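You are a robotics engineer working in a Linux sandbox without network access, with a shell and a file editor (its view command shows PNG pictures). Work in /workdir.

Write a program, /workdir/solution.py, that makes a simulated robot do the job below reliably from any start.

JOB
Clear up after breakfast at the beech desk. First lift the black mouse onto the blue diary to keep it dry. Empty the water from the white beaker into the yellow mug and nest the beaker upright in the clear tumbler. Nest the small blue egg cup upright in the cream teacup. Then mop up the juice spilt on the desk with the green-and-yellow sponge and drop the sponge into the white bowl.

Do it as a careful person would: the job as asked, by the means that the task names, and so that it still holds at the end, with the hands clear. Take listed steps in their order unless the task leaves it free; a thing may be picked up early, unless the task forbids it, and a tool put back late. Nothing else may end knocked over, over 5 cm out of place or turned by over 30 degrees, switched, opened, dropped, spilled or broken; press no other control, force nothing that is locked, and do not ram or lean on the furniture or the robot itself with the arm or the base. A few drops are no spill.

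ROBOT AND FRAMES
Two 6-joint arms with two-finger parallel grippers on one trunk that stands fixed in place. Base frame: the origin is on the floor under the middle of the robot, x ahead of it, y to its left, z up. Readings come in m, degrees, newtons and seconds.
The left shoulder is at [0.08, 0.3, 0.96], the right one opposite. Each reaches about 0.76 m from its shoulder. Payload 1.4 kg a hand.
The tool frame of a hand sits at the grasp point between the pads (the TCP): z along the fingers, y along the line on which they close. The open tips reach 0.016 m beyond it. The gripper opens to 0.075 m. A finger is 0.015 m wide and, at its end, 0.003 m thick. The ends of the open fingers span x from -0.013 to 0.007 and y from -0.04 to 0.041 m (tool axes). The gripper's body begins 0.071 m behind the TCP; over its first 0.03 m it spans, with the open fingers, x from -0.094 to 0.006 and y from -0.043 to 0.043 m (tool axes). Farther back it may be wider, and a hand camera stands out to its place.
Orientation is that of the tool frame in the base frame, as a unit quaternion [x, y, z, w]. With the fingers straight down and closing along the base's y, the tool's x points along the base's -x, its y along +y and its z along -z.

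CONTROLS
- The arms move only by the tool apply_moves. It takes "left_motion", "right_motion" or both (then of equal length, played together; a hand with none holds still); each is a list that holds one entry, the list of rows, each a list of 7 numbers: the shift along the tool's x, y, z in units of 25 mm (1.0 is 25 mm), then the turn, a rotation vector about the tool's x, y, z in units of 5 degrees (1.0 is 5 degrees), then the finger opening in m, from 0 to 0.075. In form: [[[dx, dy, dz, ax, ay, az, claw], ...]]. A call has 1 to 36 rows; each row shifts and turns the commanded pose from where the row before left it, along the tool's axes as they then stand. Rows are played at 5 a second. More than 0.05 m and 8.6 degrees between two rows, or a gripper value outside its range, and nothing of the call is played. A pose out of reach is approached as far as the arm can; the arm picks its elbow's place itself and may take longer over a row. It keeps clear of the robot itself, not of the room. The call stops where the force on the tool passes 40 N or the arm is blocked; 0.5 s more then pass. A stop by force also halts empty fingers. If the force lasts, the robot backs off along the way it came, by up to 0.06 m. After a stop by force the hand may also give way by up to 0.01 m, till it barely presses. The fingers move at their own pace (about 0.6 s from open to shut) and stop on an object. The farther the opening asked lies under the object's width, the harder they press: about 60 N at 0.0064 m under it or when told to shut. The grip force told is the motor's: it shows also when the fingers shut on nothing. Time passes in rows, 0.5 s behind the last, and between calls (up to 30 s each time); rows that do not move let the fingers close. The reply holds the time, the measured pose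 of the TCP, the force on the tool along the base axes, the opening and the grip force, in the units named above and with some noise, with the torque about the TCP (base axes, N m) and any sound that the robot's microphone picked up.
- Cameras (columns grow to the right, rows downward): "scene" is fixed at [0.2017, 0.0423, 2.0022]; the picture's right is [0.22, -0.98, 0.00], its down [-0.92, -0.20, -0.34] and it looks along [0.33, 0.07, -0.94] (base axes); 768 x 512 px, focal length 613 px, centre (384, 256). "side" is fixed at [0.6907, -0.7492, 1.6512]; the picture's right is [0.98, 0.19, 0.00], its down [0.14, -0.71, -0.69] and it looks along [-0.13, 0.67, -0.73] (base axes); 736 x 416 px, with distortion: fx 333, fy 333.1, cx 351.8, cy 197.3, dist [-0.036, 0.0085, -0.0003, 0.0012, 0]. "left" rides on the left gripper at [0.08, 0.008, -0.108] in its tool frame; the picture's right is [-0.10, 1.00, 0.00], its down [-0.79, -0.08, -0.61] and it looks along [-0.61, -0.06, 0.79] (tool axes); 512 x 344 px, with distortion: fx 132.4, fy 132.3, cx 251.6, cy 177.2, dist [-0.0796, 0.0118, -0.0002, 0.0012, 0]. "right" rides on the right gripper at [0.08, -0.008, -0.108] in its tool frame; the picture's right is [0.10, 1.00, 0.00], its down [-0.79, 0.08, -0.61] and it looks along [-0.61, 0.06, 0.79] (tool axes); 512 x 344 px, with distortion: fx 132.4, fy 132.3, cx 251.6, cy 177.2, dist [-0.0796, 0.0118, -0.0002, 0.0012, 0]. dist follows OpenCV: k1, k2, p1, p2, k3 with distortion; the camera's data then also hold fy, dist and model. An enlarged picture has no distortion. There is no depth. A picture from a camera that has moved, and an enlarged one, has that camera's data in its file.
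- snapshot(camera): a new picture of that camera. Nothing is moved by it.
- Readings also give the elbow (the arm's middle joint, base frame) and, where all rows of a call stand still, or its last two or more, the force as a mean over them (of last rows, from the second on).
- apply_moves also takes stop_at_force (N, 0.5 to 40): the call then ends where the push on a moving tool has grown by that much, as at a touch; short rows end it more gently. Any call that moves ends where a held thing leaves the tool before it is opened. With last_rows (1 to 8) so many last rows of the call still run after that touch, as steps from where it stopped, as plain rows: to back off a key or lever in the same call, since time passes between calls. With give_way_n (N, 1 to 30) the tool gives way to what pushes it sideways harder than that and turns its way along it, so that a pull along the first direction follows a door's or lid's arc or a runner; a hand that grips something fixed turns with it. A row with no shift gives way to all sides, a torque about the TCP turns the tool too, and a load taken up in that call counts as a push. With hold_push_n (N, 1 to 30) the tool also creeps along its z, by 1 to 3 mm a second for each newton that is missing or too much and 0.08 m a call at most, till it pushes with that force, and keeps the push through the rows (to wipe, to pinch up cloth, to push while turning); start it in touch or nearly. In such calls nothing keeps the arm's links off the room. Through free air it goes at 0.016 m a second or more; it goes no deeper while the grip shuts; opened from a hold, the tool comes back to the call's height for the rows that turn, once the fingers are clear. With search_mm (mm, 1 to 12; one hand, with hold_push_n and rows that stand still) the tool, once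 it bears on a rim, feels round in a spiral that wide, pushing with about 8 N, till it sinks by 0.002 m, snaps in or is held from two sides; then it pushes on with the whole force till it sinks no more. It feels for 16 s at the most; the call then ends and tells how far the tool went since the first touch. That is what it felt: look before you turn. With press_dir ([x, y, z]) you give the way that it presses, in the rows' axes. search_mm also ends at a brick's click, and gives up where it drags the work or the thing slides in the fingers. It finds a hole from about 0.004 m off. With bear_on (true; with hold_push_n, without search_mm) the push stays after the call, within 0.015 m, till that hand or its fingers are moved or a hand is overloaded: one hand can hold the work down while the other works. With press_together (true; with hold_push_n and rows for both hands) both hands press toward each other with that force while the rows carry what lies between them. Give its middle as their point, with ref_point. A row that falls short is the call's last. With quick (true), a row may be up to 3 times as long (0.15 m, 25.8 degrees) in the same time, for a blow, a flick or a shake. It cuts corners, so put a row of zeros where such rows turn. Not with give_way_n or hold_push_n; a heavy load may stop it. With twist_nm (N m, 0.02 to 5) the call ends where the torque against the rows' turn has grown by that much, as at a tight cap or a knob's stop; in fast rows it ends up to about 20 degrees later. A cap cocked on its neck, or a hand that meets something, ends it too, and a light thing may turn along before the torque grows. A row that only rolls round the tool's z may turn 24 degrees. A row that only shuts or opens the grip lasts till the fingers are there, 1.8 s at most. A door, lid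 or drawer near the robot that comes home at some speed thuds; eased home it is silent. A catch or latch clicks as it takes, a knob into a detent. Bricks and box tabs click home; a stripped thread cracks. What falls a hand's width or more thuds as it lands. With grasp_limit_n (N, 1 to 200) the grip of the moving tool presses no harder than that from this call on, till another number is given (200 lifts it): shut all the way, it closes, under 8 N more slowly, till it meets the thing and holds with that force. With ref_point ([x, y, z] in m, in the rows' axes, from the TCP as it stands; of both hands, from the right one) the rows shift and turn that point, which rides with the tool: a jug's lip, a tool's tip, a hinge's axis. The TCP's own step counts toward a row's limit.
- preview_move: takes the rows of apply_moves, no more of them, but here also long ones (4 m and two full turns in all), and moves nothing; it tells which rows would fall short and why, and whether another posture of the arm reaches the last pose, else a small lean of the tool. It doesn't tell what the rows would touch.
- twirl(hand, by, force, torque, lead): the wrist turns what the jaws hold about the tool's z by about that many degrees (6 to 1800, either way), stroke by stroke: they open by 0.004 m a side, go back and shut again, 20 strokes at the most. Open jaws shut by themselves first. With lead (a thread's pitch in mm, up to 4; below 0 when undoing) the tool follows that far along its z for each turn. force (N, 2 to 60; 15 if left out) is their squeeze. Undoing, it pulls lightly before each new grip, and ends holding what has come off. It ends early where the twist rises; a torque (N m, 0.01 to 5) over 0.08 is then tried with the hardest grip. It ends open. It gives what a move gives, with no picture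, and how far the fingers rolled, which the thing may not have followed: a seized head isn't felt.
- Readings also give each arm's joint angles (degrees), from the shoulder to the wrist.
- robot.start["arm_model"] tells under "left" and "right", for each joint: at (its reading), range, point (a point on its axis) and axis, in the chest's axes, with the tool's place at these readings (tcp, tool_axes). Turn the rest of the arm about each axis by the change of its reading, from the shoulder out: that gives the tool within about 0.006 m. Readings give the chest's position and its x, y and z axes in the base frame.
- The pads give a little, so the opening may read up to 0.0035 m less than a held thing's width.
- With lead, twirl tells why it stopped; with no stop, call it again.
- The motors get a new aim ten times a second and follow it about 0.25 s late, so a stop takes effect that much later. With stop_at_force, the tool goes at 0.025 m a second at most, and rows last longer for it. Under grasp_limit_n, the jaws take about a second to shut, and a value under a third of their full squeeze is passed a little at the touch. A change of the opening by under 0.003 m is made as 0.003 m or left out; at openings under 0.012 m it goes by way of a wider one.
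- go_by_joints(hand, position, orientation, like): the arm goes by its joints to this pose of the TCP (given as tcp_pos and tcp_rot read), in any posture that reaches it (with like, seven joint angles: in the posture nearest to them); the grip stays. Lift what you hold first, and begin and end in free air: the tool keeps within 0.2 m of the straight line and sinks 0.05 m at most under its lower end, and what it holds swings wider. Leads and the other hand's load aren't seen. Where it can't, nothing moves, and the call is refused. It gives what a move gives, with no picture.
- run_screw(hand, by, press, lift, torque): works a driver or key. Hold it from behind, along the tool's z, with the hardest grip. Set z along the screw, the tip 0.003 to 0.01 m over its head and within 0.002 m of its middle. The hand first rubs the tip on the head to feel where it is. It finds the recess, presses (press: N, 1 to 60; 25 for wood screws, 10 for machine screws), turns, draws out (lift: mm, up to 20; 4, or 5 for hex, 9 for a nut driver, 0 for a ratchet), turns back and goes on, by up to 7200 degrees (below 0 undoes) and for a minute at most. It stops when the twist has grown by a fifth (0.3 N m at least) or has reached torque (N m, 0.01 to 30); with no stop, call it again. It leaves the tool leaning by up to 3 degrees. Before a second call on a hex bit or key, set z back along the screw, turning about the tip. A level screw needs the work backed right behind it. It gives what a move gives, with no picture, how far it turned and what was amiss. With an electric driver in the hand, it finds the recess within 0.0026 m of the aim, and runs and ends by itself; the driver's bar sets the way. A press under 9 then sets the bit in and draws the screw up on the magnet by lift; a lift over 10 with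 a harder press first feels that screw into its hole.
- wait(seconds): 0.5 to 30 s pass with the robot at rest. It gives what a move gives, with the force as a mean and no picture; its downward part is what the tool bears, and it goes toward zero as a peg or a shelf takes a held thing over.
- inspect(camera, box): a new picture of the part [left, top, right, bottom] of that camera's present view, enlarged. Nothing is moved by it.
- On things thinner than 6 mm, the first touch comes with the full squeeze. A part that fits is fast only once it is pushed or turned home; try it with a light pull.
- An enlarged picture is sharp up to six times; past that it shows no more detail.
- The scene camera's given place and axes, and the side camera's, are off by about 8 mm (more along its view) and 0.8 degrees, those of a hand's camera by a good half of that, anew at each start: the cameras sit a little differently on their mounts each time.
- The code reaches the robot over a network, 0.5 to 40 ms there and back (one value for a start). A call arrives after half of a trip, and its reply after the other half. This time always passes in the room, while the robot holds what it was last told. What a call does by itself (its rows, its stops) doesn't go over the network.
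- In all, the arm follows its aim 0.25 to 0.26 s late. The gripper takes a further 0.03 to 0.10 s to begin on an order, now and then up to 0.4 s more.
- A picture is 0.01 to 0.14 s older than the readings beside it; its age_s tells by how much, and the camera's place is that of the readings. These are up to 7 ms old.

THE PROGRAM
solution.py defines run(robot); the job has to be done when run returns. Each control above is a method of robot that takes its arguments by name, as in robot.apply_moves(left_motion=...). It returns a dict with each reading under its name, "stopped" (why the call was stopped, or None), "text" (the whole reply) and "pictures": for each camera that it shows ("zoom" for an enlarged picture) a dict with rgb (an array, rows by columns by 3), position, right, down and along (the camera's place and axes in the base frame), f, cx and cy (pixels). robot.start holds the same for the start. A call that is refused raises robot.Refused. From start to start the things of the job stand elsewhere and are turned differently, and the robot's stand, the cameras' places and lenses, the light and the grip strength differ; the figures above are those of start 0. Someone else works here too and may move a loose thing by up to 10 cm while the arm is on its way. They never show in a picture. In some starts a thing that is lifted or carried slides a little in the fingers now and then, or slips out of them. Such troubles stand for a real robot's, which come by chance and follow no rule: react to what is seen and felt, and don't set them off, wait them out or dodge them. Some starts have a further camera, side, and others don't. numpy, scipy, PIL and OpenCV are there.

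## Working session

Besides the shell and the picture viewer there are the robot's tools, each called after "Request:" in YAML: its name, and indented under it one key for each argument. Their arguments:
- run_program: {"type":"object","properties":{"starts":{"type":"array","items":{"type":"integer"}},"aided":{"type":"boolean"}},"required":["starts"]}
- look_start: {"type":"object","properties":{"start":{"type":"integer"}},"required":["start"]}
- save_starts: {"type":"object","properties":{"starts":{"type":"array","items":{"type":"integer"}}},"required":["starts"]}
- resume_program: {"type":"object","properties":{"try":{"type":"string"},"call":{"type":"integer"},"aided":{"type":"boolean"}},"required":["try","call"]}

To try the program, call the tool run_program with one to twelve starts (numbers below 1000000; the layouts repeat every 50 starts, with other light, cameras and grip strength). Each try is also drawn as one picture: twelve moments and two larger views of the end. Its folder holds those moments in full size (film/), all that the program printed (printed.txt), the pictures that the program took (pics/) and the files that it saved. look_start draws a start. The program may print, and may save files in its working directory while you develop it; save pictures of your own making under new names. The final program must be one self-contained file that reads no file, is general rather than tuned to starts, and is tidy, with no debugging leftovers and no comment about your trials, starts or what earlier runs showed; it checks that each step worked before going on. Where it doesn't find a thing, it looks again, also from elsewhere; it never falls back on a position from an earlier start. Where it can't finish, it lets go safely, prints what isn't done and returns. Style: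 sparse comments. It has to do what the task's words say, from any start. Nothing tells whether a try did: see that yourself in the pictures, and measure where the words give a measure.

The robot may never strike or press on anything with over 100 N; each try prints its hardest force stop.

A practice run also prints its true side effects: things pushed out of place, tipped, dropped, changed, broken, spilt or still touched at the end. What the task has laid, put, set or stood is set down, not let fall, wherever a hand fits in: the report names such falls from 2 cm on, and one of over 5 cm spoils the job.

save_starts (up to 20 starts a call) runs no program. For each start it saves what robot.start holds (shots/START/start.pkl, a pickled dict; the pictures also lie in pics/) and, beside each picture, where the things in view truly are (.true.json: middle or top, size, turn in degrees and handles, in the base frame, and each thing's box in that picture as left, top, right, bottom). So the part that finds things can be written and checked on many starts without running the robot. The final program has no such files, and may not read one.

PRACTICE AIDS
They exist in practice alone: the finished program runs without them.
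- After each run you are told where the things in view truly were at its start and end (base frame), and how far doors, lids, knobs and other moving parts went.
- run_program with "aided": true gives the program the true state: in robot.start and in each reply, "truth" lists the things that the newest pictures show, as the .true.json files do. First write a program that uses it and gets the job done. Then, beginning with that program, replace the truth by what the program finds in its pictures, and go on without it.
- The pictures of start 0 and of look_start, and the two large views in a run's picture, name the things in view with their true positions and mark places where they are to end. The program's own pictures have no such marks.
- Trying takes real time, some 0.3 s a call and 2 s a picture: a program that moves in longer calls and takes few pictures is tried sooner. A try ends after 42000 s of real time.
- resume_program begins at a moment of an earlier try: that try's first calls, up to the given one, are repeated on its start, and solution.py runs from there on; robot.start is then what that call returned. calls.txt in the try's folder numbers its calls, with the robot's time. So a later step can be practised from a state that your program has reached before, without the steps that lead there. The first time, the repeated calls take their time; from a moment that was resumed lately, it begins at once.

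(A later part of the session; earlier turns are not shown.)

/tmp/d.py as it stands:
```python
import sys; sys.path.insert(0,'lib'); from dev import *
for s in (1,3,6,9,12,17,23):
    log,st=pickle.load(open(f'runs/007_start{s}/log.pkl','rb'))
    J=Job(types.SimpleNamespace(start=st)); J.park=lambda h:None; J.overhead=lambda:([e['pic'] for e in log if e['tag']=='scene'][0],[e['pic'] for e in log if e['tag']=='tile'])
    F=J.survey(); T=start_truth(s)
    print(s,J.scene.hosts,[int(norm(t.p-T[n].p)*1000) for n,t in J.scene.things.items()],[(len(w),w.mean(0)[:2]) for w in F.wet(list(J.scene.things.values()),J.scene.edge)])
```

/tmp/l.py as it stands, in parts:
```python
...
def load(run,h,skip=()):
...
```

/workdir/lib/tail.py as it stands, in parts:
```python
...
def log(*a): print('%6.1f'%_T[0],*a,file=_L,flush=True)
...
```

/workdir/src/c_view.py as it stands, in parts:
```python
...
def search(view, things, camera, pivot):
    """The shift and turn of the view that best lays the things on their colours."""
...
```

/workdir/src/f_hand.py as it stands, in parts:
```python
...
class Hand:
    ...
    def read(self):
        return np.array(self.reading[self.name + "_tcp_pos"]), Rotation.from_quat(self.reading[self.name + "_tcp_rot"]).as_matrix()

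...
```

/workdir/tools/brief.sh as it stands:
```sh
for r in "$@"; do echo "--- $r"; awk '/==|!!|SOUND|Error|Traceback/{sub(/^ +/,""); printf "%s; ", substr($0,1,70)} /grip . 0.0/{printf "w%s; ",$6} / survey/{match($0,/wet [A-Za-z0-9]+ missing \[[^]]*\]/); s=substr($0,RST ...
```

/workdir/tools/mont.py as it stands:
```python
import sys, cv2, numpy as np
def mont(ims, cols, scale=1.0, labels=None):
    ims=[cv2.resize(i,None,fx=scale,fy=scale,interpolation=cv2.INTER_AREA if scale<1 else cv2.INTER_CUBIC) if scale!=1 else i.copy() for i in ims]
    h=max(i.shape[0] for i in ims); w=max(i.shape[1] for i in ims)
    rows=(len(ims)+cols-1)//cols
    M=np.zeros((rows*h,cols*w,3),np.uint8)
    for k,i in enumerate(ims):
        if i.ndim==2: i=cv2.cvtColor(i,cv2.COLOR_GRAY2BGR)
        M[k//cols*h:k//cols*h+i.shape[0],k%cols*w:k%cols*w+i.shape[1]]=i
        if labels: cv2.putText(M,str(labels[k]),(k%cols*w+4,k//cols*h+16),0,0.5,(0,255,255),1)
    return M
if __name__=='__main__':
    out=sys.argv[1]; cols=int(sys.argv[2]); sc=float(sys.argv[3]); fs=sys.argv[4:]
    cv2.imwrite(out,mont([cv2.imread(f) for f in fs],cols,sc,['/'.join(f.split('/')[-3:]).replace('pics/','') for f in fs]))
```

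```bash
cd /workdir; export OMP_NUM_THREADS=1; cat > /tmp/b2.py <<'E'
import pickle,sys,re,glob,numpy as np
for run in sorted(glob.glob('runs/01[1-9]_*')):
    try: m,st=pickle.load(open(run+'/moves.pkl','rb'))
    except Exception as e: continue
    c=0
    for n,k,r in m:
        t=r.get('text','')
        if 'out of reach' in t or 'short' in t:
            c+=1
            if c<4: print(run,r['time'],[l for l in t.split('\n') if 'reach' in l or 'short' in l], [a for a in r if 'reach' in a or 'short' in a])
    print(run,c)
E
python3 /tmp/b2.py | cut -c1-600; python3 -c "
import pickle
m,st=pickle.load(open('runs/015_start1/moves.pkl','rb'));print(st['arm_model']['left']['range']); print(m[-1][2].keys())"
```

```text
runs/011_start12 0
runs/011_start3 0
runs/011_start5 0
runs/011_start9 0
runs/012_start12 0
runs/013_start12 0
runs/013_start5 0
runs/014_start109 0
runs/014_start159 0
runs/014_start59 0
runs/014_start9 0
runs/015_start1 287.0 ["left hand out of reach, approached as far as the arm can: row 14 (row 14: the arm would meet the robot's body; short by 0.008 m and 2.0 degrees)"] ['left hand out of reach, approached as far as the arm can']
runs/015_start1 289.4 ["left hand out of reach, approached as far as the arm can: row 1 (row 1: the arm would meet the robot's body; short by 0.01 m and 0.0 degrees)"] ['left hand out of reach, approached as far as the arm can']
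runs/015_start1 348.8 ["left hand out of reach, approached as far as the arm can: row 18 (row 18: the arm would meet the robot's body; short by 0.003 m and 0.0 degrees)"] ['left hand out of reach, approached as far as the arm can']
runs/015_start1 9
runs/015_start10 0
runs/015_start17 0
runs/015_start2 0
runs/015_start23 0
runs/015_start37 0
runs/015_start4 252.9 ["left hand out of reach, approached as far as the arm can: row 14 (row 14: the arm would meet the robot's body; short by 0.014 m and 0.0 degrees)"] ['left hand out of reach, approached as far as the arm can']
runs/015_start4 255.3 ["left hand out of reach, approached as far as the arm can: row 1 (row 1: the arm would meet the robot's body; short by 0.01 m and 0.0 degrees)"] ['left hand out of reach, approached as far as the arm can']
runs/015_start4 313.6 ["left hand out of reach, approached as far as the arm can: row 20 (row 20: the arm would meet the robot's body; short by 0.004 m and 0.0 degrees)"] ['left hand out of reach, approached as far as the arm can']
runs/015_start4 14
runs/015_start7 0
[[-148.0, 173.0], [-88.0, 118.0], [0.0, 0.0], [2.0, 175.0], [-88.0, 88.0], [2.0, 178.0], [-118.0, 118.0]]
dict_keys(['stopped', 'text', 'taken'])
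```

```bash
cd /workdir; sh tools/brief.sh runs/015_start2 runs/015_start23 | cut -c1-260 | head -90
```

```text
--- runs/015_start2
[s001 wet 849]
20.6 grasp right egg cup; 28.6 !! Trouble the egg cup is not where it was; [s006 wet 849]
32.6 grasp right egg cup; w47.6; 49.3 set_aside right ; 49.3 put right spot; [s015 wet 849]
65.4 grasp right egg cup; w47.6; 83.0 set_aside right ; 83.0 put right spot; [s023 wet 849]
95.6 grasp right egg cup; w47.6; 113.8 set_aside right ; 113.8 put right spot; [s031 wet 849]
125.9 grasp right egg cup; w47.6; 144.3 set_aside right ; 144.3 put right spot; [s039 wet 849]
156.6 grasp right egg cup; w48.0; 173.2 set_aside right ; 173.2 put right spot; [s047 wet 849]
185.7 !! Trouble the mouse stays awkward to take; [s048 wet 849]
185.7 grasp right egg cup; w48.0; 205.3 set_aside right ; 205.3 put right spot; [s056 wet 849]
218.1 grasp right egg cup; w48.0; 236.4 set_aside right ; 236.4 put right spot; [s064 wet 849]
248.7 grasp right egg cup; w48.0; 267.2 set_aside right ; 267.2 put right spot; [s072 wet 849]
279.6 grasp right egg cup; w48.0; 298.1 set_aside right ; 298.1 put right spot; [s080 wet 849]
310.2 grasp right egg cup; w48.0; 327.1 set_aside right ; 327.1 put right spot; [s088 wet 849]
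339.5 !! Trouble the mouse stays awkward to take; [s089 wet 849]
339.5 grasp right egg cup; w48.0; 359.5 set_aside right ; 359.5 put right spot; [s097 wet 849]
371.8 grasp right egg cup; w47.6; 389.9 set_aside right ; 389.9 put right spot; [s105 wet 849]
402.5 grasp right egg cup; w47.6; 421.1 set_aside right ; 421.1 put right spot; [s113 wet 849]
433.4 grasp right egg cup; w47.2; 451.1 set_aside right ; 451.1 put right spot; [s121 wet 849]
463.5 grasp right egg cup; w47.2; 480.4 set_aside right ; 480.4 put right spot; [s129 wet 849]
493.0 !! Trouble the mouse stays awkward to take; [s130 wet 849]
493.0 grasp right egg cup; w46.8; 512.2 set_aside right ; 512.2 put right spot; [s138 wet 849]
524.6 grasp right egg cup; w47.2; 542.3 set_aside right ; 542.3 put right spot; [s146 wet 849]
554.6 grasp right egg cup; w46.8; 572.9 set_aside right ; 572.9 put right spot; [s154 wet 849]
585.6 grasp right egg cup; w47.2; 603.9 set_aside right ; 603.9 put right spot; [s162 wet 849]
616.6 grasp right egg cup; w47.2; 633.4 set_aside right ; 633.4 put right spot; [s170 wet 849]
645.7 !! Trouble the mouse stays awkward to take; [s171 wet 849]
645.7 grasp right egg cup; w47.2; 665.9 set_aside right ; 665.9 put right spot; [s179 wet 849]
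678.0 grasp right egg cup; w47.2; 697.4 set_aside right ; 697.4 put right spot; [s187 wet 849]
709.8 grasp right egg cup; w47.2; 729.1 set_aside right ; 729.1 put right spot; [s195 wet 849]
742.1 grasp right egg cup; w47.6; 760.5 set_aside right ; 760.5 put right spot; [s203 wet 849]
773.1 grasp right egg cup; w47.6; 789.5 set_aside right ; 789.5 put right spot; [s211 wet 849]
801.8 !! Trouble the mouse stays awkward to take; [s212 wet 849]
801.8 grasp right egg cup; w48.0; 821.6 set_aside right ; 821.6 put right spot; [s220 wet 849]
834.1 grasp right egg cup; w48.0; 852.6 set_aside right ; 852.6 put right spot; [s228 wet 849]
864.9 grasp right egg cup; w48.0; 883.1 set_aside right ; 883.1 put right spot; [s236 wet 849]
895.5 grasp right egg cup; w48.0; 913.8 set_aside right ; 913.8 put right spot; [s244 wet 849]
926.1 grasp right egg cup; w48.0; 942.7 set_aside right ; 942.7 put right spot; [s252 wet 849]
955.1 !! Trouble the mouse stays awkward to take; [s253 wet 849]
955.1 grasp right egg cup; w48.0; 974.8 set_aside right ; 974.8 put right spot; [s261 wet 849]
987.3 grasp right egg cup; w48.0; 1005.5 set_aside right ; 1005.5 put right spot; [s269 wet 849]
1017.9 grasp right egg cup; w48.0; 1036.1 set_aside right ; 1036.1 put right spot; [s277 wet 849]
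1048.2 grasp right egg cup; w48.0; 1065.9 set_aside right ; 1065.9 put right spot; [s285 wet 849]
1078.0 grasp right egg cup; w48.0; 1094.3 set_aside right ; 1094.3 put right spot; [s293 wet 849]
1106.5 !! Trouble the mouse stays awkward to take; [s294 wet 849]
[s295 wet 849]
1106.5 grasp left beaker; w62.0; 1128.6 pour left ; 1135.5 !! Trouble the mug is not where it was; [s306 wet 849 missing ['beaker']]
1141.0 pour left ; 1166.6 put left tumbler; [s315 wet 849]
1182.1 grasp right egg cup; w47.6; 1197.7 put right teacup; [s325 wet 849]
1215.1 nudge left sponge; 1225.8 !! Trouble the sponge is not where it was; [s329 wet 849]
1234.2 nudge left sponge; [s333 wet 849]
1255.3 grasp left sponge; w33.2; 1272.9 mop left ; 1272.9 wipe left ; 1293.1 wipe left ; [s342 wet 0 missing ['sponge']]
1307.6 put left bowl; [s346 wet 0]
--- runs/015_start23
[s001 wet 844]
21.2 grasp right egg cup; w47.0; 35.5 set_aside right ; 35.5 put right spot; [s012 wet 844]
52.9 nudge right mouse; [s016 wet 844]
74.7 nudge right mouse; [s020 wet 844]
96.3 nudge right mouse; [s024 wet 844]
118.2 !! Trouble no hand gets at the mouse; [s025 wet 844]
[s026 wet 844]
121.7 grasp left beaker; w62.1; 137.9 pour left ; 164.6 put left tumbler; [s040 wet 844]
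180.9 grasp right egg cup; w47.0; 196.9 put right teacup; [s051 wet 844]
215.3 nudge left sponge; [s055 wet 844]
241.4 grasp left sponge; 255.7 !! Trouble the sponge is not where it was; [s061 wet 844 missing ['sponge']]
315.5 !! Trouble the sponge is not to be seen; [s068 wet 844 missing ['sponge']]
[s069 wet 844 missing ['sponge']]
```

```bash
cd /workdir; sed -n '1,50p' runs/015_start2/log.txt | cut -c1-220
```

```text
   1.9   move l 1 [300. 300. 960.] [-0. 15.  0.] err [-0.4  0.6 -0.6] 0.1 F [4.4 0.2 1.8]
   3.6   move r 1 [ 300. -300.  960.] [-0. 15.  0.] err [-0.3 -0.6 -0.8] 0.3 F [4.2 0.  2.9]
   3.6 survey001 [] wet 849 missing [] dia(594,-406,4) bow(665,499) tea(592,-122) mug(571,87) tum(651,226) bea(724,109) egg(678,-283) mou(725,-176,96) spo(771,324,73)
   8.8   move l 1 [450. 320. 925.] [-0.  5.  0.] err [-1.1 -0.2 -0.2] 0.3 F [-5.6  0.2 -1.2]
  10.8   move l 1 [ 530.  240. 1000.] [-8. 30.  0.] err [ 1.4 -1.5  2. ] 0.2 F [-6.3 -0.1 -4.2]
  10.8 look002 l d[12.7 28.4 -6.3] r[ 2.9  1.9 -3.8] mug:0.74/40 bow:0.84/65 bea:0.94/17 spo:0.45/22 tea:0.52/28 mou:0.77/16 dia:0.72/29 tum:0.70/90
  13.9   move l 3 [300. 300. 960.] [-0. 15.  0.] err [ 1.5  2.3 -0.2] 0.4 F [ 4.4 -2.   2.3]
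  16.0   move r 1 [ 450. -320.  925.] [-0.  5.  0.] err [-0.9  1.1 -0.4] 0.6 F [-8.6  1.5 -2.5]
  17.9   move r 1 [ 530. -240. 1000.] [ 8. 30.  0.] err [-0.1  1.   1. ] 0.4 F [-3.3 -1.4 -3.7]
  17.9 look003 r d[ 3.   2.3 -5.7] r[ 2.2  0.7 -1.3] tea:1.00/28 egg:1.00/19 mou:0.70/21 mug:0.97/36 bea:0.95/21 spo:0.73/16 bow:0.89/28 dia:0.80/88 tum:0.49/90
  20.6   move r 3 [ 300. -300.  960.] [-0. 15.  0.] err [ 1.7 -0.5  1.3] 0.4 F [4.6 1.5 2. ]
  20.6 == grasp right egg cup
  26.9   move r 2 [ 677.9 -283.1  930. ] [ 1.6 45.   0. ] err [-2.   1.5 -1.4] 0.6 F [-8.7 -0.9 -1.8]
  26.9 look004 r d[2.6 2.7 1.2] r[0.1 0.1 0.1] f[0.2 0.3] egg:0.94/49 tea:0.94/18 mou:0.96/41 bea:1.00/26 dia:0.71/46
  28.6   move r 1 [ 678.1 -282.8  896.9] [ 1.6 45.  -0. ] err [ 0.3 -0.6  0.9] 0.1 F [1.7 0.1 1.8]
  28.6 !! Trouble the egg cup is not where it was
  28.6 look005 r d[-0.4 -0.3 -0.1] r[-0.1 -0.   0. ] f[0. 0.] egg:0.04/51 mou:0.91/42 bea:0.91/23 dia:0.96/69
  32.6   move r 3 [ 300. -300.  960.] [-0. 15.  0.] err [-0.4  0.3  1.4] 0.7 F [3.1 0.3 1.3]
  32.6 survey006 [] wet 849 missing [] dia(594,-406,4) bow(665,499) tea(592,-122) mug(571,86) tum(651,226) bea(724,109) egg(599,-227) mou(725,-176,96) spo(771,323,73)
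  32.6 == grasp right egg cup
  39.1   move r 2 [ 598.7 -226.8  930. ] [14.7 30.   0. ] err [-0.9  0.2 -0.9] 0.4 F [-7.4 -0.8 -2. ]
  39.1 look007 r d[-0.4 -1.2  1.2] r[-0.1 -0.2 -0.2] f[-0.   0.6] egg:0.97/38 tea:1.00/41 mou:0.90/26 mug:1.00/44 bea:0.96/27 bow:0.94/19 dia:0.82/58
  40.6   move r 1 [ 598.7 -226.2  898.3] [14.7 30.   0. ] err [0.3 0.4 0.3] 0.2 F [ 0.2 -1.1  1.5]
  40.6 look008 r d[0.5 0.6 0. ] r[-0. -0. -0.] f[-0.3  0.4] egg:1.00/41 tea:0.93/44 mou:0.82/21 mug:1.00/40 bea:0.89/27 dia:0.99/31
  42.1   move r 1 [ 598.5 -225.8  875.3] [14.7 30.   0. ] err [ 0.8 -1.4  0.8] 0.1 F [1.  0.7 1.7]
  42.1 look009 r d[ 0.3  2.2 -0.4] r[-0.  -0.2  0.2] f[-0.3  0.3] egg:1.00/43 tea:0.93/40 mou:0.64/16 mug:0.91/37 bea:0.95/21 dia:0.99/32
  43.8   move r 1 [ 598.2 -225.5  843.3] [14.7 30.  -0. ] err [-0.5 -0.  -0.7] 0.1 F [-5.8  0.1  1.5]
  43.8 look010 r d[1.  1.2 2. ] r[ 0.2 -0.1  0. ] f[0.6 0.5] egg:0.98/48 tea:0.84/39 mug:0.66/32 dia:0.97/45
  47.5   grip r 0.0 -> 47.6 F 16.0
  49.3   move r 1 [ 598.7 -224.   875.3] [14.9 30.2  0.2] err [-2.9  1.7 -7.4] 0.9 F [-1.3 -0.1 -3.6]
  49.3 look011 r d[-0.6 -2.2 -3.5] r[-0.2  0.  -0.1] held[-0.6  0.  54.5][ 0.1 -0.8 -0.1] w47.6 egg:0.97/36 tea:0.93/40 mug:0.92/37 bea:0.89/18 dia:0.99/38
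  49.3 == set_aside right 
  49.3 == put right spot
  52.0   move r 2 [ 592.4 -286.   950. ] [-0.  29.4  0.3] err [ 0.6 -0.2 -0.7] 0.5 F [-3.3  0.7 -0.4]
  52.0 look012 r d[-1.   3.8  2.2] r[0.  0.5 0.2] held[-0.9  0.1 55. ][-0. -0.  0.] w47.6 egg:0.99/36 tea:0.94/48 mou:0.91/23 bea:1.00/35 spo:0.75/22 dia:0.99/89
  54.2   move r 1 [ 632.4 -285.   864.5] [-0.  29.4  0.3] err [-2.1 -1.7  0.9] 0.6 F [-9.8  0.6 -1.1]
  54.2 look013 r d[-0.1  0.1  0.7] r[-0.2  0.1 -0.2] held[-0.9 -0.  55.2][ 0.  -0.1 -0. ] w47.6 egg:1.00/36 tea:0.92/48 mou:0.95/22 bea:0.96/24 dia:0.94/92
  55.5   move r 1 [ 632.1 -285.   857.2] [-0.  29.2  0.3] err [-0.4 -1.3 -0.3] 0.1 F [0.8 0.7 1.6]
  55.5 look014 r d[ 0.3 -0.2 -0.3] r[ 0.   0.  -0.1] held[-1.1 -0.2 55.4][ 0.  -0.1 -0. ] w47.6 egg:1.00/36 tea:0.84/46 mou:0.95/22 bea:0.99/21 dia:0.98/60
  56.7   move r 1 [ 631.9 -285.2  842.4] [-0.  29.   0.3] err [0.1 1.1 2.1] 0.4 F [-2.  -0.6  1.4]
  58.8   grip r 75.0 -> 74.4 F 0.1
  60.9   move r 1 [ 633.2 -285.4  905.8] [ 0.2 29.6  0.3] err [2.9 1.6 3.7] 1.0 F [-2.1  0.5 -1.2]
  65.4   move r 3 [ 300. -300.  960.] [-0. 15.  0.] err [-0.3 -1.7  0.5] 0.4 F [-1.9 -2.6  0.3]
  65.4 survey015 [] wet 849 missing [] dia(594,-406,4) bow(665,499) tea(592,-122) mug(571,86) tum(651,226) bea(724,109) egg(634,-287) mou(725,-176,96) spo(771,324,73)
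  65.4 == grasp right egg cup
  72.9   move r 2 [ 633.5 -287.4  930. ] [ 1.3 35.   0. ] err [-0.2 -1.7  2. ] 0.4 F [-5.4 -1.4 -1.6]
  72.9 look016 r d[-0.5 -2.7 -0. ] r[ 0.1  0.  -0.1] f[-0.4  1.1] egg:0.90/41 tea:0.88/52 mou:0.77/31 bea:0.98/41 dia:0.95/85
  74.4   move r 1 [ 633.2 -286.3  898. ] [ 1.3 35.   0. ] err [ 0.5 -0.5  0.7] 0.3 F [ 3.2 -0.6  2.1]
  74.4 look017 r d[-0.   0.1  0.3] r[-0.  -0.  -0.1] f[-0.3 -0.1] egg:1.00/44 tea:0.94/50 mou:0.81/31 bea:0.99/40 dia:0.96/49
  75.8   move r 1 [ 632.8 -286.4  875. ] [ 1.3 35.   0. ] err [0.6 0.7 1.2] 0.6 F [ 4.  -0.8  1.3]
```

View /workdir/runs/015_start2/survey001.jpg

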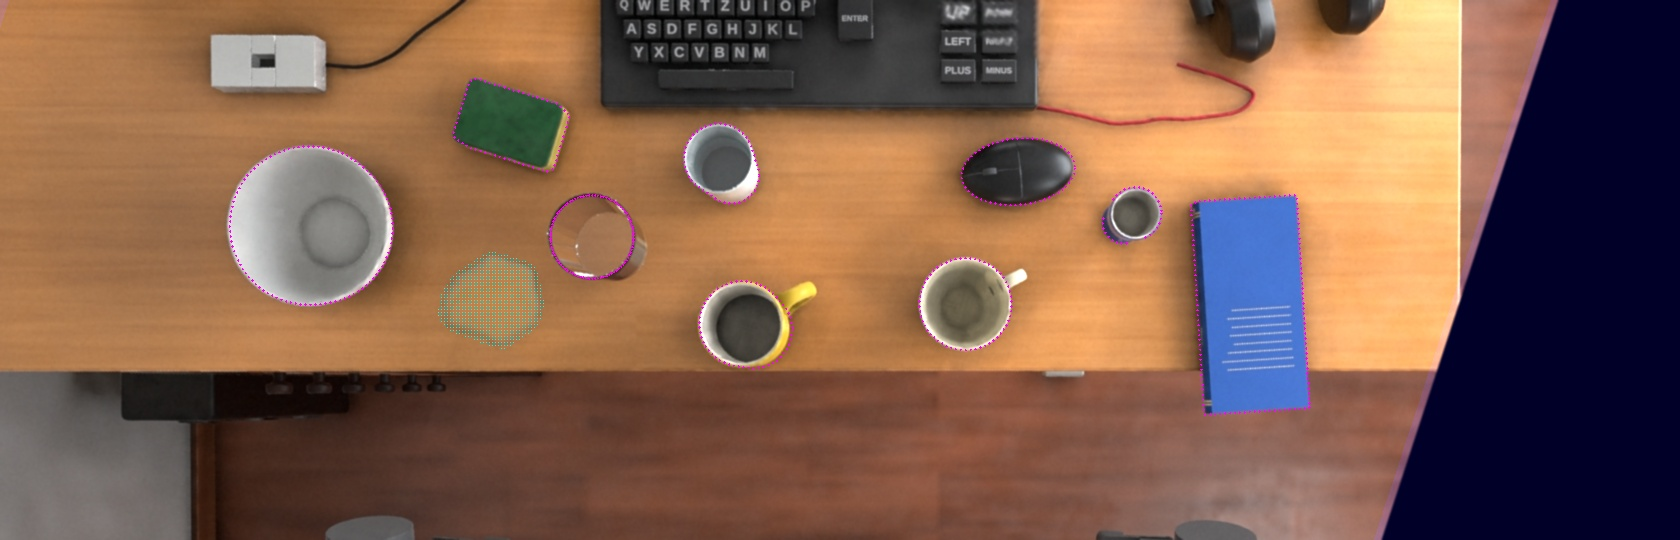

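```bash
cd /workdir; sed -n '36,90p' runs/015_start23/log.txt | cut -c1-200; cat tools/plan_all.py
```

```text
  52.9 survey012 [] wet 844 missing [] dia(586,-370,4) bow(693,572) tea(575,-118) mug(670,28) tum(578,265) bea(616,162) egg(582,-509) mou(720,-174,94) spo(779,362,94)
  52.9 == nudge right mouse
  59.3   move r 2 [ 672.1 -187.1  930. ] [33.6 55.  -0. ] err [ 0.3 -0.3 -0.8] 0.4 F [-7.  -1.5 -0.4]
  59.3 look013 r d[ 2.2 -4.6 -2.8] r[-0.5 -0.4 -0.6] f[0.4 0.1] tea:0.95/55 mou:0.94/48 mug:0.84/35 bea:0.82/39
  61.3   move r 1 [ 711.7 -179.6  873.5] [32.7 55.  -0. ] err [1.8 0.9 0.1] 0.3 F [-10.9  -1.4  -0.9]
  61.3 look014 r d[ 0.6 -0.3 -0.5] r[-0.2  0.2  0.1] f[-0.3 -0.8] mou:0.89/56 tea:0.85/33 mug:1.00/53 bea:0.59/19
  62.7   move r 1 [ 711.4 -180.4  850.5] [32.5 55.  -0. ] err [ 1.  -1.6  1.7] 0.3 F [-4.3  0.4  2.1]
  62.7 look015 r d[-1.   3.3  0.6] r[ 0.3 -0.3 -0.2] f[0.4 0.6] tea:0.80/47 mou:0.83/53 mug:0.96/48 bea:0.44/16
  64.7   move r 1 [ 711.8 -179.8  826.5] [33.6 55.   0. ] err [ 3.9  2.6 11.4] 1.6 F [-6.6 -0.6  2.5]
  69.8   move r 8 [ 653.6 -241.3  826.5] [-26.4  55.    0. ] err [-0.5  0.9 -1.5] 0.5 F [ 2.8 -1.1 -1.2]
  71.5   move r 1 [ 653.1 -240.5  885. ] [-26.   54.8   0. ] err [ 0.3  0.9 -2.1] 0.2 F [ 5.2  0.9 -3.3]
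  74.7   move r 3 [ 300. -300.  960.] [-0. 15.  0.] err [0.5 1.6 1.7] 0.7 F [3.1 0.9 1.1]
  74.7 survey016 [] wet 844 missing [] dia(586,-370,4) bow(693,572) tea(575,-118) mug(670,28) tum(578,265) bea(616,162) egg(582,-509) mou(719,-180,96) spo(779,362,94)
  74.7 == nudge right mouse
  80.7   move r 2 [ 670.5 -191.7  930. ] [28.7 55.   0. ] err [0.6 1.2 0.4] 0.2 F [-12.   -0.5  -1.7]
  80.7 look017 r d[ 0.3 -2.8 -0. ] r[-0.1  0.1  0. ] f[ 0.4 -0.2] tea:0.94/52 mou:0.95/48 mug:0.97/35 bea:0.88/43 bow:0.87/16
  82.7   move r 1 [ 710.3 -184.9  873.5] [28.5 55.  -0. ] err [-1.3  0.   0.9] 0.1 F [-8.6 -1.3 -0.4]
  82.7 look018 r d[ 0.6 -0.9 -0.8] r[-0.2  0.3  0.2] f[-0.4 -0.8] tea:0.87/31 mou:0.87/56 mug:1.00/51
  84.1   move r 1 [ 709.8 -185.5  850.5] [27.5 55.  -0. ] err [-0.9  0.2  1.5] 0.3 F [ 1.1 -0.9  2. ]
  84.1 look019 r d[0.2 1.5 0.4] r[ 0.3 -0.3 -0.2] f[0.5 1.8] tea:0.82/33 mou:0.79/53 mug:0.96/49
  86.2   move r 1 [ 710.2 -183.7  826.5] [28.7 55.   0. ] err [ 4.7 -0.1 10.2] 1.6 F [-10.7  -1.    2.7]
  91.3   move r 8 [ 652.4 -244.7  826.5] [-31.3  55.    0. ] err [-0.   1.5 -0.6] 0.1 F [-3.5 -1.2  0.9]
  93.0   move r 1 [ 652.4 -243.2  885.9] [-31.3  54.9   0.1] err [ 1.3  0.3 -4.6] 0.2 F [ 0.  -0.7 -1.9]
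  96.3   move r 3 [ 300. -300.  960.] [-0. 15.  0.] err [-0.  -2.1  5.1] 0.4 F [4.2 0.8 2.7]
  96.3 survey020 [] wet 844 missing [] dia(586,-370,4) bow(693,572) tea(575,-118) mug(670,28) tum(578,265) bea(616,162) egg(582,-509) mou(718,-186,97) spo(779,362,94)
  96.3 == nudge right mouse
 102.7   move r 2 [ 669.3 -198.2  930. ] [29.5 55.   0. ] err [-0.4  1.6 -2. ] 0.5 F [-7.4 -1.7 -0.8]
 102.7 look021 r d[-0.7 -0.7  0.2] r[-0.1  0.1  0.2] f[ 0.4 -0.7] tea:0.96/54 mou:0.92/48 mug:0.97/32 bea:0.87/41
 104.8   move r 1 [ 709.1 -192.3  873.5] [29.1 55.  -0. ] err [-0.3 -0.4  1.3] 0.3 F [-8.2 -1.5  0.5]
 104.8 look022 r d[ 0.6 -1.  -0.4] r[-0.2  0.2 -0. ] f[-0.4 -0.7] mou:0.91/56 tea:0.83/36 mug:1.00/50
 106.2   move r 1 [ 708.7 -192.9  850.5] [28.3 55.  -0. ] err [-1.2 -0.6 -0.8] 0.3 F [ 0.7 -1.5  0.9]
 106.2 look023 r d[ 0.   1.4 -0. ] r[ 0.3 -0.3 -0.2] f[0.5 1.8] tea:0.77/45 mou:0.78/53 mug:0.94/47
 108.0   move r 1 [ 709.1 -191.   826.5] [29.5 55.   0. ] err [ 5.1 -0.5 11.1] 1.7 F [-6.8  0.1  1.5]
 113.1   move r 8 [ 650.5 -251.5  826.5] [-30.5  55.    0. ] err [1.2 0.8 2. ] 0.2 F [-5.6 -2.6  0.6]
 115.1   move r 1 [ 651.7 -250.7  888.5] [-30.6  55.2   0.1] err [-0.8 -0.3 -1.8] 0.2 F [-0.8 -0.4 -1.9]
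 118.2   move r 3 [ 300. -300.  960.] [-0. 15.  0.] err [1.  0.  4.6] 0.7 F [3.6 0.4 1.9]
 118.2 survey024 [] wet 844 missing [] dia(586,-370,4) bow(693,572) tea(575,-118) mug(670,28) tum(578,265) bea(616,162) egg(582,-509) mou(717,-192,98) spo(779,362,94)
 118.2 !! Trouble no hand gets at the mouse
 121.7   grip r 56.0 -> 55.7 F 0.0
 121.7 survey025 [] wet 844 missing [] dia(586,-370,4) bow(693,572) tea(575,-118) mug(670,28) tum(578,265) bea(616,162) egg(582,-509) mou(717,-193,98) spo(779,362,94)
 121.7 survey026 [] wet 844 missing [] dia(586,-370,4) bow(693,572) tea(575,-118) mug(670,28) tum(578,265) bea(616,162) egg(582,-509) mou(717,-193,98) spo(779,362,94)
 121.7 == grasp left beaker
 129.3   move l 2 [615.7 162.1 970. ] [21.1 75.  -0. ] err [-1.9 -0.5 -4.6] 0.6 F [-8.7  4.3 -0.2]
 129.3 look027 l d[-0.9  0.4  6.6] r[-1.3  0.7  0.3] f[0.7 0.3] bea:0.70/59 mug:0.69/25 spo:0.66/33 bow:0.41/54
 131.0   move l 1 [616.5 162.4 924.6] [21.1 75.  -0. ] err [-1.4 -0.4 -1.1] 0.4 F [-1.6 -0.3  3. ]
 131.0 look028 l d[ 2.4 -1.5 -9.4] r[ 1.8 -0.3 -0.3] f[0.1 0.4] bea:1.00/92 mug:0.91/51 spo:0.67/30 bow:0.49/53
 132.2   move l 1 [616.6 162.8 901.6] [21.1 75.  -0. ] err [-0.6  1.6 -0. ] 0.4 F [ 0.1 -1.3  2. ]
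 132.2 look029 l d[-1.2 -1.9  0.1] r[0.2 0.1 0.1] f[-1.1  0.6] bea:1.00/104 mug:0.84/55 spo:0.57/28 bow:0.33/60
 133.8   move l 1 [615.5 163.4 869.6] [21.1 75.   0. ] err [0.6 0.6 0.1] 0.5 F [-0.2  0.2  2. ]
 133.8 look030 l d[-1.   0.1  0.5] r[0.2 0.2 0.1] f[-0.2 -0.2] bea:0.99/71 mug:0.92/63 spo:0.87/26 bow:0.19/56
 136.2   grip l 0.0 -> 62.1 F 29.6
 137.9   move l 1 [614.8 162.6 900.8] [21.1 74.9  0.2] err [ -4.3   0.7 -12.2] 2.0 F [-0.7  1.  -4.5]
 137.9 look031 l d[-2.8  0.5 -1.7] r[ 0.3 -0.  -0.1] held[-0.2 -0.4 80.9][-0.   0.5  0.2] w62.1 bea:0.98/69 mug:0.95/60 spo:0.66/24 bow:0.17/56
 137.9 == pour left 
 145.5   move l 2 [711.9 101.2 990. ] [-50.   75.4   0. ] err [ 3.   0.6 -5.8] 1.4 F [-7.7  0.1 -1.7]
import sys; sys.path.insert(0,'/workdir/lib'); from dev import *
import time
for s in map(int,sys.argv[1:]):
    sc,L,Rr=fake(s); T=sc.things; line=''; t0=time.time()
    job=Job.__new__(Job); job.poured=False; job.hands=[L,Rr]
    for n,host in HOSTS.items():
        def desc(sc):
            c,g,nu,H=job.easiest(sc,n,job.effort); txt='%s %4.1f'%(H.name[0],c)
            if g and g[0] is not None: txt+=' p%2.0f'%hpb(g[1])[1]
            if nu: ps=nu[1]; txt+=' o%.0f p%.0f tw%3.0f d%2.0f'%(nu[0]*1000,hpb(ps[0][1])[1],wrap(hpb(ps[-1][1])[0]-hpb(ps[0][1])[0]),norm(ps[-1][0]-ps[0][0])*1000)
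            return c,txt
        c,txt=desc(sc)
        if c>10 and n=='mouse': txt+=' [no egg: %s]'%desc(sc.without('egg cup'))[1]
        if c>6.5 or 'tw' in txt: line+=' | %s %s'%(n[:3],txt)
        T[n]=T[n].moved(T[host].p+UP*FLOOR[host],T[host].R)
    if line: print(s,line,'%.0fs'%(time.time()-t0),flush=True)
```

```bash
cd /workdir; export OMP_NUM_THREADS=1; sh tools/brief.sh runs/015_start17 runs/015_start37 runs/015_start7 runs/015_start10 runs/015_start4 runs/015_start1 | cut -c1-200 | grep -v "put left bowl; .*Trouble" ; grep -h "nudge.*mouse" runs/01*/log.txt | wc -l
```

```text
--- runs/015_start17
[s001 wet 850]
22.1 grasp right mouse; w64.6; 35.5 put right diary; [s012 wet 850]
50.9 grasp left beaker; w62.8; 66.4 pour left ; 93.8 put left tumbler; [s027 wet 850]
111.9 grasp right egg cup; w47.7; 126.6 put right teacup; [s037 wet 850]
145.3 nudge left sponge; [s041 wet 850]
168.5 grasp left sponge; w32.9; 189.5 mop left ; 189.5 wipe left ; 208.1 wipe left ; [s053 wet 0 missing ['sponge']]
222.6 put left bowl; [s057 wet 0]
--- runs/015_start37
[s001 wet 842]
22.0 nudge right mouse; [s007 wet 842]
42.9 nudge right mouse; [s011 wet 842]
66.6 grasp right mouse; w63.7; 81.8 put right diary; [s020 wet 842]
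98.2 grasp right beaker; w62.9; 114.5 pour right ; 134.6 put right tumbler; [s034 wet 842]
154.0 grasp right egg cup; w47.8; 167.7 put right teacup; [s044 wet 842]
183.8 nudge left sponge; [s048 wet 842]
203.4 grasp left sponge; w39.8; 220.3 mop left ; 220.3 wipe left ; 238.3 wipe left ; [s057 wet 0 missing ['sponge']]
253.7 put left bowl; [s061 wet 0]
--- runs/015_start7
[s001 wet 836]
21.5 grasp right mouse; w64.7; 34.2 put right diary; [s012 wet 836]
51.1 grasp left beaker; w61.9; 64.9 pour left ; 90.5 put left tumbler; [s025 wet 836]
106.7 grasp right egg cup; w47.3; 122.3 put right teacup; [s035 wet 836]
140.3 nudge left sponge; [s039 wet 836]
161.4 grasp left sponge; w40.0; 181.5 mop left ; 181.5 wipe left ; 201.3 wipe left ; [s050 wet 0 missing ['sponge']]
216.4 put left bowl; [s054 wet 0]
--- runs/015_start10
[s001 wet 945]
20.7 nudge right mouse; [s007 wet 945]
41.4 nudge right mouse; [s011 wet 945]
61.0 nudge right mouse; [s015 wet 945]
80.2 nudge right mouse; [s019 wet 945]
99.0 grasp right egg cup; w47.9; 114.4 set_aside right ; 114.4 put right spot; [s027 wet 945]
128.0 !! Trouble the mouse stays awkward to take; [s028 wet 945]
128.0 nudge right mouse; [s032 wet 945]
148.5 grasp right mouse; w62.6; 163.3 put right diary; [s041 wet 945]
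180.7 grasp left beaker; w62.5; 201.4 pour left ; 225.1 put left tumbler; 230.7 !! Trouble the tumbler is not where it was; [s059 wet 945 missing ['beaker']]
234.6 put left tumbler; [s063 wet 945]
252.0 grasp right egg cup; 257.6 !! Trouble the egg cup is not where it was; [s066 wet 945]
260.8 grasp right egg cup; w48.2; 276.0 put right teacup; [s076 wet 945]
293.9 nudge left sponge; [s080 wet 945]
313.8 grasp left sponge; w39.1; 330.7 mop left ; 330.7 wipe left ; 349.3 wipe left ; [s089 wet 0 missing ['sponge']]
365.1 put left bowl; [s093 wet 0]
--- runs/015_start4
[s001 wet 832]
22.4 grasp right mouse; w64.6; 36.8 put right diary; [s013 wet 832]
52.4 grasp left beaker; w61.9; 67.9 pour left ; 92.1 put left tumbler; [s028 wet 832]
109.9 grasp right egg cup; w47.5; 125.5 !! Trouble the right hand was stopped: stopped in row 6 (right h; [s033 wet 832]
132.5 grasp right egg cup; w46.9; 146.8 put right teacup; [s044 wet 832]
167.5 nudge left sponge; [s048 wet 832]
192.8 grasp left sponge; w32.7; 210.6 mop left ; 210.6 wipe left ; 228.3 wipe left ; 240.0 wipe left ; [s058 wet 0 missing ['sponge']]
--- runs/015_start1
[s001 wet 842]
21.7 nudge right mouse; [s007 wet 842]
42.8 nudge right mouse; [s011 wet 842]
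64.7 grasp right mouse; w64.8; 79.6 put right diary; [s020 wet 842]
96.1 grasp left beaker; w62.6; 110.9 pour left ; 135.2 put left tumbler; [s035 wet 842]
152.2 grasp right egg cup; w48.3; 166.7 put right teacup; [s045 wet 842]
185.5 nudge left sponge; [s049 wet 842]
207.6 nudge left sponge; [s053 wet 842]
230.8 grasp left sponge; w38.8; 247.3 mop left ; 247.3 wipe left ; 260.2 wipe left ; 274.3 wipe left ; [s064 wet 0 missing ['sponge']]
13
```

```bash
cd /workdir; export OMP_NUM_THREADS=1; seq 0 39 | xargs -P 2 -n 5 python3 tools/plan_all.py | sort -n; cat lib/dev.py
```

```text
0  | mou r  2.7 o30 p45 tw  0 d50 | spo l  4.5 o56 p55 tw 45 d68 4s
1  | mou r  8.7 o56 p45 tw 45 d 6 | spo l 12.8 o56 p55 tw 45 d66 5s
2  | mou r 17.1 o56 p55 tw-45 d22 [no egg: r  5.5 o56 p50 tw-45 d86] | spo l 15.0 o30 p60 tw-30 d79 5s
4  | bea l  7.4 p60 | spo l 10.5 o30 p55 tw  0 d76 6s
6  | bea r  8.1 p70 | spo l  3.4 o56 p50 tw 45 d68 3s
7  | bea l  6.7 p55 | spo l 11.0 o30 p55 tw 15 d71 3s
9  | mou r  3.9 o56 p35 tw-60 d20 4s
10  | mou r  6.7 o56 p50 tw 15 d37 | bea l 21.0 p70 | spo l  5.6 o30 p55 tw-15 d70 3s
11  | mou r  3.2 o56 p40 tw-45 d35 | spo l  1.1 o56 p40 tw-15 d37 5s
12  | bea l  6.9 p55 2s
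13  | spo l  1.4 o56 p35 tw-45 d20 3s
14  | mou r  1.5 o56 p40 tw-30 d38 | spo l  4.9 o56 p50 tw-45 d95 3s
15  | mou r  6.6 o30 p50 tw-15 d41 | bea l  8.3 p70 | spo l  2.6 o56 p50 tw-15 d76 3s
17  | bea l 11.9 p75 | spo l  6.0 o56 p55 tw-30 d51 3s
18  | mou r  6.9 p30 | spo l  5.3 o56 p45 tw 45 d76 3s
19  | bea l  6.6 p65 2s
20  | spo l  1.6 o56 p35 tw-30 d51 3s
22  | mou r  4.8 o30 p45 tw 15 d 2 | bea l  8.3 p65 | spo l  6.8 p50 2s
23  | mou r 19.9 o56 p60 tw-60 d87 [no egg: r  5.2 o56 p55 tw-60 d85] | bea l  6.6 p70 | spo l 25.9 o56 p60 tw 45 d85 5s
26  | mou r  4.6 o56 p40 tw 45 d35 | spo l  2.8 o56 p50 tw 45 d68 5s
28  | spo l  6.8 p50 2s
30  | mou r  1.6 o56 p40 tw 30 d18 | spo l  4.1 o56 p45 tw-30 d94 5s
31  | mou r  4.1 o30 p45 tw 15 d50 | bea l  9.8 p75 | spo l  2.3 o56 p50 tw-45 d38 3s
34  | spo l  6.7 p50 1s
35  | mou r  1.5 o56 p40 tw 45 d 6 3s
36  | bea l  6.5 p60 2s
37  | mou r  3.2 o56 p45 tw 45 d36 | bea r 11.0 p75 | spo l  3.2 o56 p50 tw 30 d74 3s
39  | mou r  2.8 o56 p45 tw-45 d68 | bea r  9.7 p65 | spo l  4.7 o56 p55 tw-60 d67 4s
import glob,sys,pickle,types
sys.path.insert(0,'/workdir/tools')
def source(): return ''.join(open(f).read() for f in sorted(glob.glob('/workdir/src/*.py')))
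open('/tmp/built_%d.py'%__import__('os').getpid(),'w').write(source())
exec(compile(source(),'/tmp/built_%d.py'%__import__('os').getpid(),'exec'))
from mont import mont
np.set_printoptions(precision=3,suppress=True,linewidth=200)
TN={'computer mouse':'mouse','tape water cup':'beaker','cereal bowl':'bowl'}
def true_things(lst):
    out={}
    for t in lst:
        n=TN.get(t['name'],t['name'])
        if n not in PIECES: continue
        c=np.array(t['centre']); yaw=t.get('yaw',0)
        if n=='mouse': yaw+=90
        if n in('mug','teacup'): c=c-level(float(yaw))*{'mug':0.019,'teacup':0.0128}[n]
        if n=='diary': yaw=yaw+2
        if n=='sponge':
            k=np.array(t['corners']); e=max([k[1]-k[0],k[2]-k[1]],key=lambda v:np.hypot(*v[:2])); yaw=bearing(e); c=k.mean(0)
        out[n]=Thing(n,[c[0],c[1],t['foot_top_z'][0] if 'foot_top_z' in t else DESK],about(2,yaw))
        if 'handles' in t: out[n].handle=bearing(np.array(t['handles'][0])-c)
    return out
def start_truth(s):
    import json
    out={}
    for c in ['right','left','side','scene']:
        try: out.update(true_things(json.load(open(f'/workdir/shots/{s}/pics/000_{c}.true.json'))['things']))
        except FileNotFoundError: pass
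    return out
def draw(view,things,scale=1,img=None,col=(255,0,255)):
    if img is None: img=cv2.resize(np.clip(view.rgb*1.2,0,255).astype(np.uint8)[...,::-1],None,fx=scale,fy=scale,interpolation=cv2.INTER_CUBIC)
    for t in things:
        P,n=outline(view,t)
        for u in view.project(P):
            if view.within(u): cv2.circle(img,tuple(np.round(((u+.5)*scale-.5)*4).astype(int)),3,col,-1,shift=2)
    return img
def fake(s):
    "scene + hands from a saved start (truth for things, start snapshot for clutter)"
    st=pickle.load(open(f'/workdir/shots/{s}/start.pkl','rb')); T=start_truth(s)
    sc=Scene(); sc.things=T; v=plan_view([View(st['pictures']['scene'])]); F=Finder(v)
    found=[t for t in (F.find(n,[]) for n in ('mug','teacup','mouse','beaker','sponge')) if t and norm(t.p-T[t.name].p)<0.05]
    v.p=v.p+np.median([T[t.name].p-t.p for t in found],0)
    sc.view=v; sc.edge=F.front_edge(); sc.clutter=F.clutter([t.moved() for t in T.values()],(sc.edge[0]+[0.19,0,0],sc.edge[1]))
    O=Offsets(); rb=types.SimpleNamespace(start=st)
    return sc,Hand(rb,'left',O),Hand(rb,'right',O)
def hpb(R):
    h=np.degrees(np.arctan2(-R[0,1],R[1,1])); L=about(2,-h)@R@DOWN; return h,np.degrees(np.arctan2(-L[0,2],L[0,0])),np.degrees(np.arcsin(R[2,1]))
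```

```bash
cd /workdir; cat > tools/nudges.py <<'E'
import re,sys,glob
for run in sys.argv[1:]:
    L=open(run+'/log.txt').read().split('\n'); last=None
    for i,l in enumerate(L):
        if ' survey' in l: last=l
        m=re.search(r'== nudge \w+ (\w+)',l)
        if m:
            n=m.group(1)[:3]; j=next((k for k in range(i+1,len(L)) if ' survey' in L[k]),None)
            if j is None: continue
            mv=[x for x in L[i:j] if 'move' in x]; k=next((k for k,x in enumerate(mv) if re.search(r'move . 8 ',x)),None)
            g=lambda s:(re.search(n+r'\(([^)]*)\)',s) or [0,'?'])[1]
            f=lambda s:re.sub(r' +',' ',re.search(r'\[.*',s)[0])
            print(run[5:],n,g(last),'->',g(L[j]), '' if k is None else '| %s | %s'%(f(mv[k-1]).split(' F')[0],f(mv[k]).split(' F')[0]))
E
python3 tools/nudges.py runs/011_* runs/015_*; sed -n '/== grasp right egg/,/Trouble/p' runs/015_start4/log.txt | head -16| cut -c1-250
```

```text
011_start9 mou 625,-404,84 -> 615,-374,34 | [ 620.6 -404.4 829.3] [-6.4 30. 0. ] err [ 6.2 -2.4 11.2] 1.8 | [ 608.2 -368. 829.3] [-51.4 30. 0. ] err [ 7.4 -5.7 10.5] 2.4
015_start1 mou 683,-257,101 -> 696,-261,130 | [ 674.9 -255.2 827.9] [-18.8 45. 0. ] err [ 4.3 1.6 11.2] 1.4 | [ 675.3 -261.7 827.9] [26.2 45. 0. ] err [ 7.8 -1.2 12.4] 2.1
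015_start1 mou 696,-261,130 -> 701,-261,142 | [ 688.4 -261.6 827.9] [10.4 45. 0. ] err [ 5.4 0.1 11.2] 1.5 | [ 689.1 -263.7 827.9] [25.4 45. 0. ] err [ 6.8 -0.6 11.8] 1.9
015_start1 spo 718,325,89 -> 682,379,134 | [707.7 329.1 823.5] [-23.4 55. 0. ] err [ 3.6 -1. 8.3] 1.0 | [665.3 379.5 823.5] [21.6 55. 0. ] err [ 8.1 -5.1 8.2] 2.3
015_start1 spo 682,379,134 -> 617,425,165 | [675. 376.3 824.9] [14. 45. 0.] err [3.9 1.3 9. ] 1.3 | [600.2 423.2 824.9] [44. 45. 0.] err [10.8 -2.2 9.9] 2.9
015_start10 mou 694,-358,119 -> 679,-335,134 | [ 684.8 -359.7 826.5] [21.2 55. 0. ] err [ 6.1 0.2 11.2] 2.1 | [ 653.6 -300.8 826.5] [51.2 55. 0. ] err [6.7 0.9 7.3] 2.3
015_start10 mou 679,-335,134 -> 680,-336,135 | [ 670.4 -330.6 827.3] [-31.2 50. 0. ] err [ 8. -0.5 13.6] 2.4 | [ 647.7 -361.7 827.3] [-16.2 50. 0. ] err [11.8 1.1 12.5] 3.6
015_start10 mou 680,-336,135 -> 682,-336,136 | [ 671.9 -331. 827.3] [-30.1 50. 0. ] err [ 4.8 -0.8 12.6] 1.7 | [ 649.2 -362.1 827.3] [-15.1 50. 0. ] err [10.2 2.2 12.6] 2.8
015_start10 mou 682,-336,136 -> 684,-337,138 | [ 673.7 -331.9 827.3] [-28.7 50. 0. ] err [ 3.9 0.2 13.1] 1.8 | [ 651.1 -363. 827.3] [-13.7 50. 0. ] err [ 8.6 1.9 12.6] 3.0
015_start10 mou 684,-337,138 -> 685,-335,143 | [ 675.2 -335.1 827.3] [-4.6 50. 0. ] err [ 7.3 -1.2 13.8] 2.2 | [ 655.3 -336.4 827.3] [10.4 50. 0. ] err [10.4 1.9 12.8] 2.9
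015_start10 spo 750,295,43 -> 683,293,28 | [736.6 299.6 823.5] [-1.8 55. 0. ] err [ 3.4 -0.6 8.5] 1.0 | [667. 302.9 823.5] [-16.8 55. 0. ] err [8.5 0.1 9.2] 2.3
015_start17 spo 714,320,51 -> 679,342,20 | [703.3 321. 823.5] [-8.6 55. 0. ] err [4.3 0.3 9. ] 1.0 | [664.6 354.8 823.5] [-38.6 55. 0. ] err [ 7.1 -2.5 9.5] 1.8
015_start2 spo 771,324,73 -> 771,324,73 
015_start2 spo 771,324,73 -> 704,347,41 | [759. 319.1 822.6] [ 5.3 60. 0. ] err [3.9 1.2 9.9] 1.4 | [689.1 352.6 822.6] [-24.7 60. 0. ] err [ 7.4 -1.9 10.7] 2.4
015_start23 mou 720,-174,94 -> 719,-180,96 | [ 711.8 -179.8 826.5] [33.6 55. 0. ] err [ 3.9 2.6 11.4] 1.6 | [ 653.6 -241.3 826.5] [-26.4 55. 0. ] err [-0.5 0.9 -1.5] 0.5
015_start23 mou 719,-180,96 -> 718,-186,97 | [ 710.2 -183.7 826.5] [28.7 55. 0. ] err [ 4.7 -0.1 10.2] 1.6 | [ 652.4 -244.7 826.5] [-31.3 55. 0. ] err [-0. 1.5 -0.6] 0.1
015_start23 mou 718,-186,97 -> 717,-192,98 | [ 709.1 -191. 826.5] [29.5 55. 0. ] err [ 5.1 -0.5 11.1] 1.7 | [ 650.5 -251.5 826.5] [-30.5 55. 0. ] err [1.2 0.8 2. ] 0.2
015_start23 spo 779,362,94 -> 720,297,48 | [767.2 362.2 822.6] [ 3.8 60. 0. ] err [2.1 0.9 8.2] 1.0 | [705.4 304.7 822.6] [-41.2 60. 0. ] err [5.7 1.2 8. ] 1.7
015_start37 mou 672,-279,95 -> 672,-279,95 | [ 666. -278.3 827.9] [19.8 45. 0. ] err [ 7.8 4. 11.5] 2.2 | [ 630.4 -284.4 827.9] [64.8 45. 0. ] err [10.6 0.4 11.3] 3.3
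015_start37 mou 672,-279,95 -> 646,-278,131 | [ 667.7 -277.2 828.9] [12.5 35. 0. ] err [ 9. 0. 12.3] 2.4 | [ 630.5 -282.4 828.9] [57.5 35. 0. ] err [ 8.2 0.6 10.5] 2.5
015_start37 spo 726,318,108 -> 662,345,140 | [719.8 316.7 824.3] [-4.2 50. 0. ] err [ 3.4 -0.3 9.1] 1.1 | [650. 339.9 824.3] [25.8 50. 0. ] err [ 8.8 -1.7 8.6] 2.4
015_start4 spo 752,231,169 -> 695,261,168 | [742.8 227.2 822.6] [-3.8 60. 0. ] err [ 1.7 -0.5 6.1] 0.8 | [676.2 264.1 822.6] [-3.8 60. 0. ] err [ 5.5 -2.5 6.8] 1.9
015_start7 spo 655,255,91 -> 623,309,120 | [649.3 262.2 823.5] [-51.8 55. 0. ] err [ 2.4 -1. 8.8] 0.7 | [610.6 320.6 823.5] [-21.8 55. 0. ] err [ 7.8 -4.9 9.8] 2.4
 109.9 == grasp right egg cup
 114.0   move r 2 [ 546.5 -376.1  930. ] [-8.9 40.   0. ] err [-2.1 -1.5 -0.7] 0.5 F [-7.7  0.5 -2.2]
 114.0 look029 r d[-0.2  2.6 -2.2] r[-0.4  0.2  0.3] f[-0.6 -0.3] egg:0.96/47 mou:0.44/41 tea:0.99/34 mug:0.86/22 dia:0.91/98
 115.3   move r 1 [ 546.  -376.3  897.5] [-8.9 40.   0. ] err [1.  0.7 1.1] 0.2 F [0.7 0.4 1.8]
 115.3 look030 r d[0.4 0.1 0.6] r[-0.1 -0.  -0.1] f[-0.   0.5] egg:0.96/49 mou:0.46/41 tea:0.96/36 mug:0.88/16 dia:0.96/98
 116.8   move r 1 [ 545.9 -375.8  874.5] [-8.9 40.   0. ] err [0.4 0.1 1.5] 0.3 F [ 0.3 -0.6  2.5]
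 116.8 look031 r d[-0.1 -0.4  0.2] r[ 0.  -0.1  0. ] f[-0.2 -0. ] egg:1.00/52 mou:0.70/36 tea:0.91/36 mug:1.00/16 dia:0.94/92
 118.5   move r 1 [ 545.8 -375.8  842.5] [-8.9 40.  -0. ] err [ 0.6 -0.2  1.6] 0.3 F [-3.   0.9  2.9]
 118.5 look032 r d[ 0.4 -0.6 -0.1] r[ 0.1 -0.2 -0. ] f[-0.1 -0.4] egg:0.95/51 mou:0.73/30 tea:0.93/30 mug:1.00/16 dia:0.92/78
 122.4   grip r 0.0 -> 47.5 F 17.8
 125.5 !! Trouble the right hand was stopped: stopped in row 6 (right hand): the held thing left the tool; the commanded pose is now the measured one
 132.5 == grasp right egg cup
 136.7   move r 2 [ 544.6 -369.9  930. ] [-8.2 40.   0. ] err [ 0.3 -1.7  0.1] 0.5 F [-0.5  0.4  1.3]
 136.7 look034 r d[-0.4  1.  -0.4] r[-0.   0.3  0.1] f[-0.5  0.1] egg:0.89/46 mou:0.48/42 tea:0.97/33 mug:0.87/23 dia:0.92/98
 138.1   move r 1 [ 544.1 -369.8  897.5] [-8.2 40.   0. ] err [-0.2 -0.4 -0.9] 0.2 F [ 0.  -0.2  0.7]
 138.1 look035 r d[ 0.1 -0.1  0.5] r[-0.1 -0.  -0.1] f[-0.2  0.3] egg:1.00/49 mou:0.57/40 tea:0.95/34 mug:0.86/22 dia:0.94/95
```

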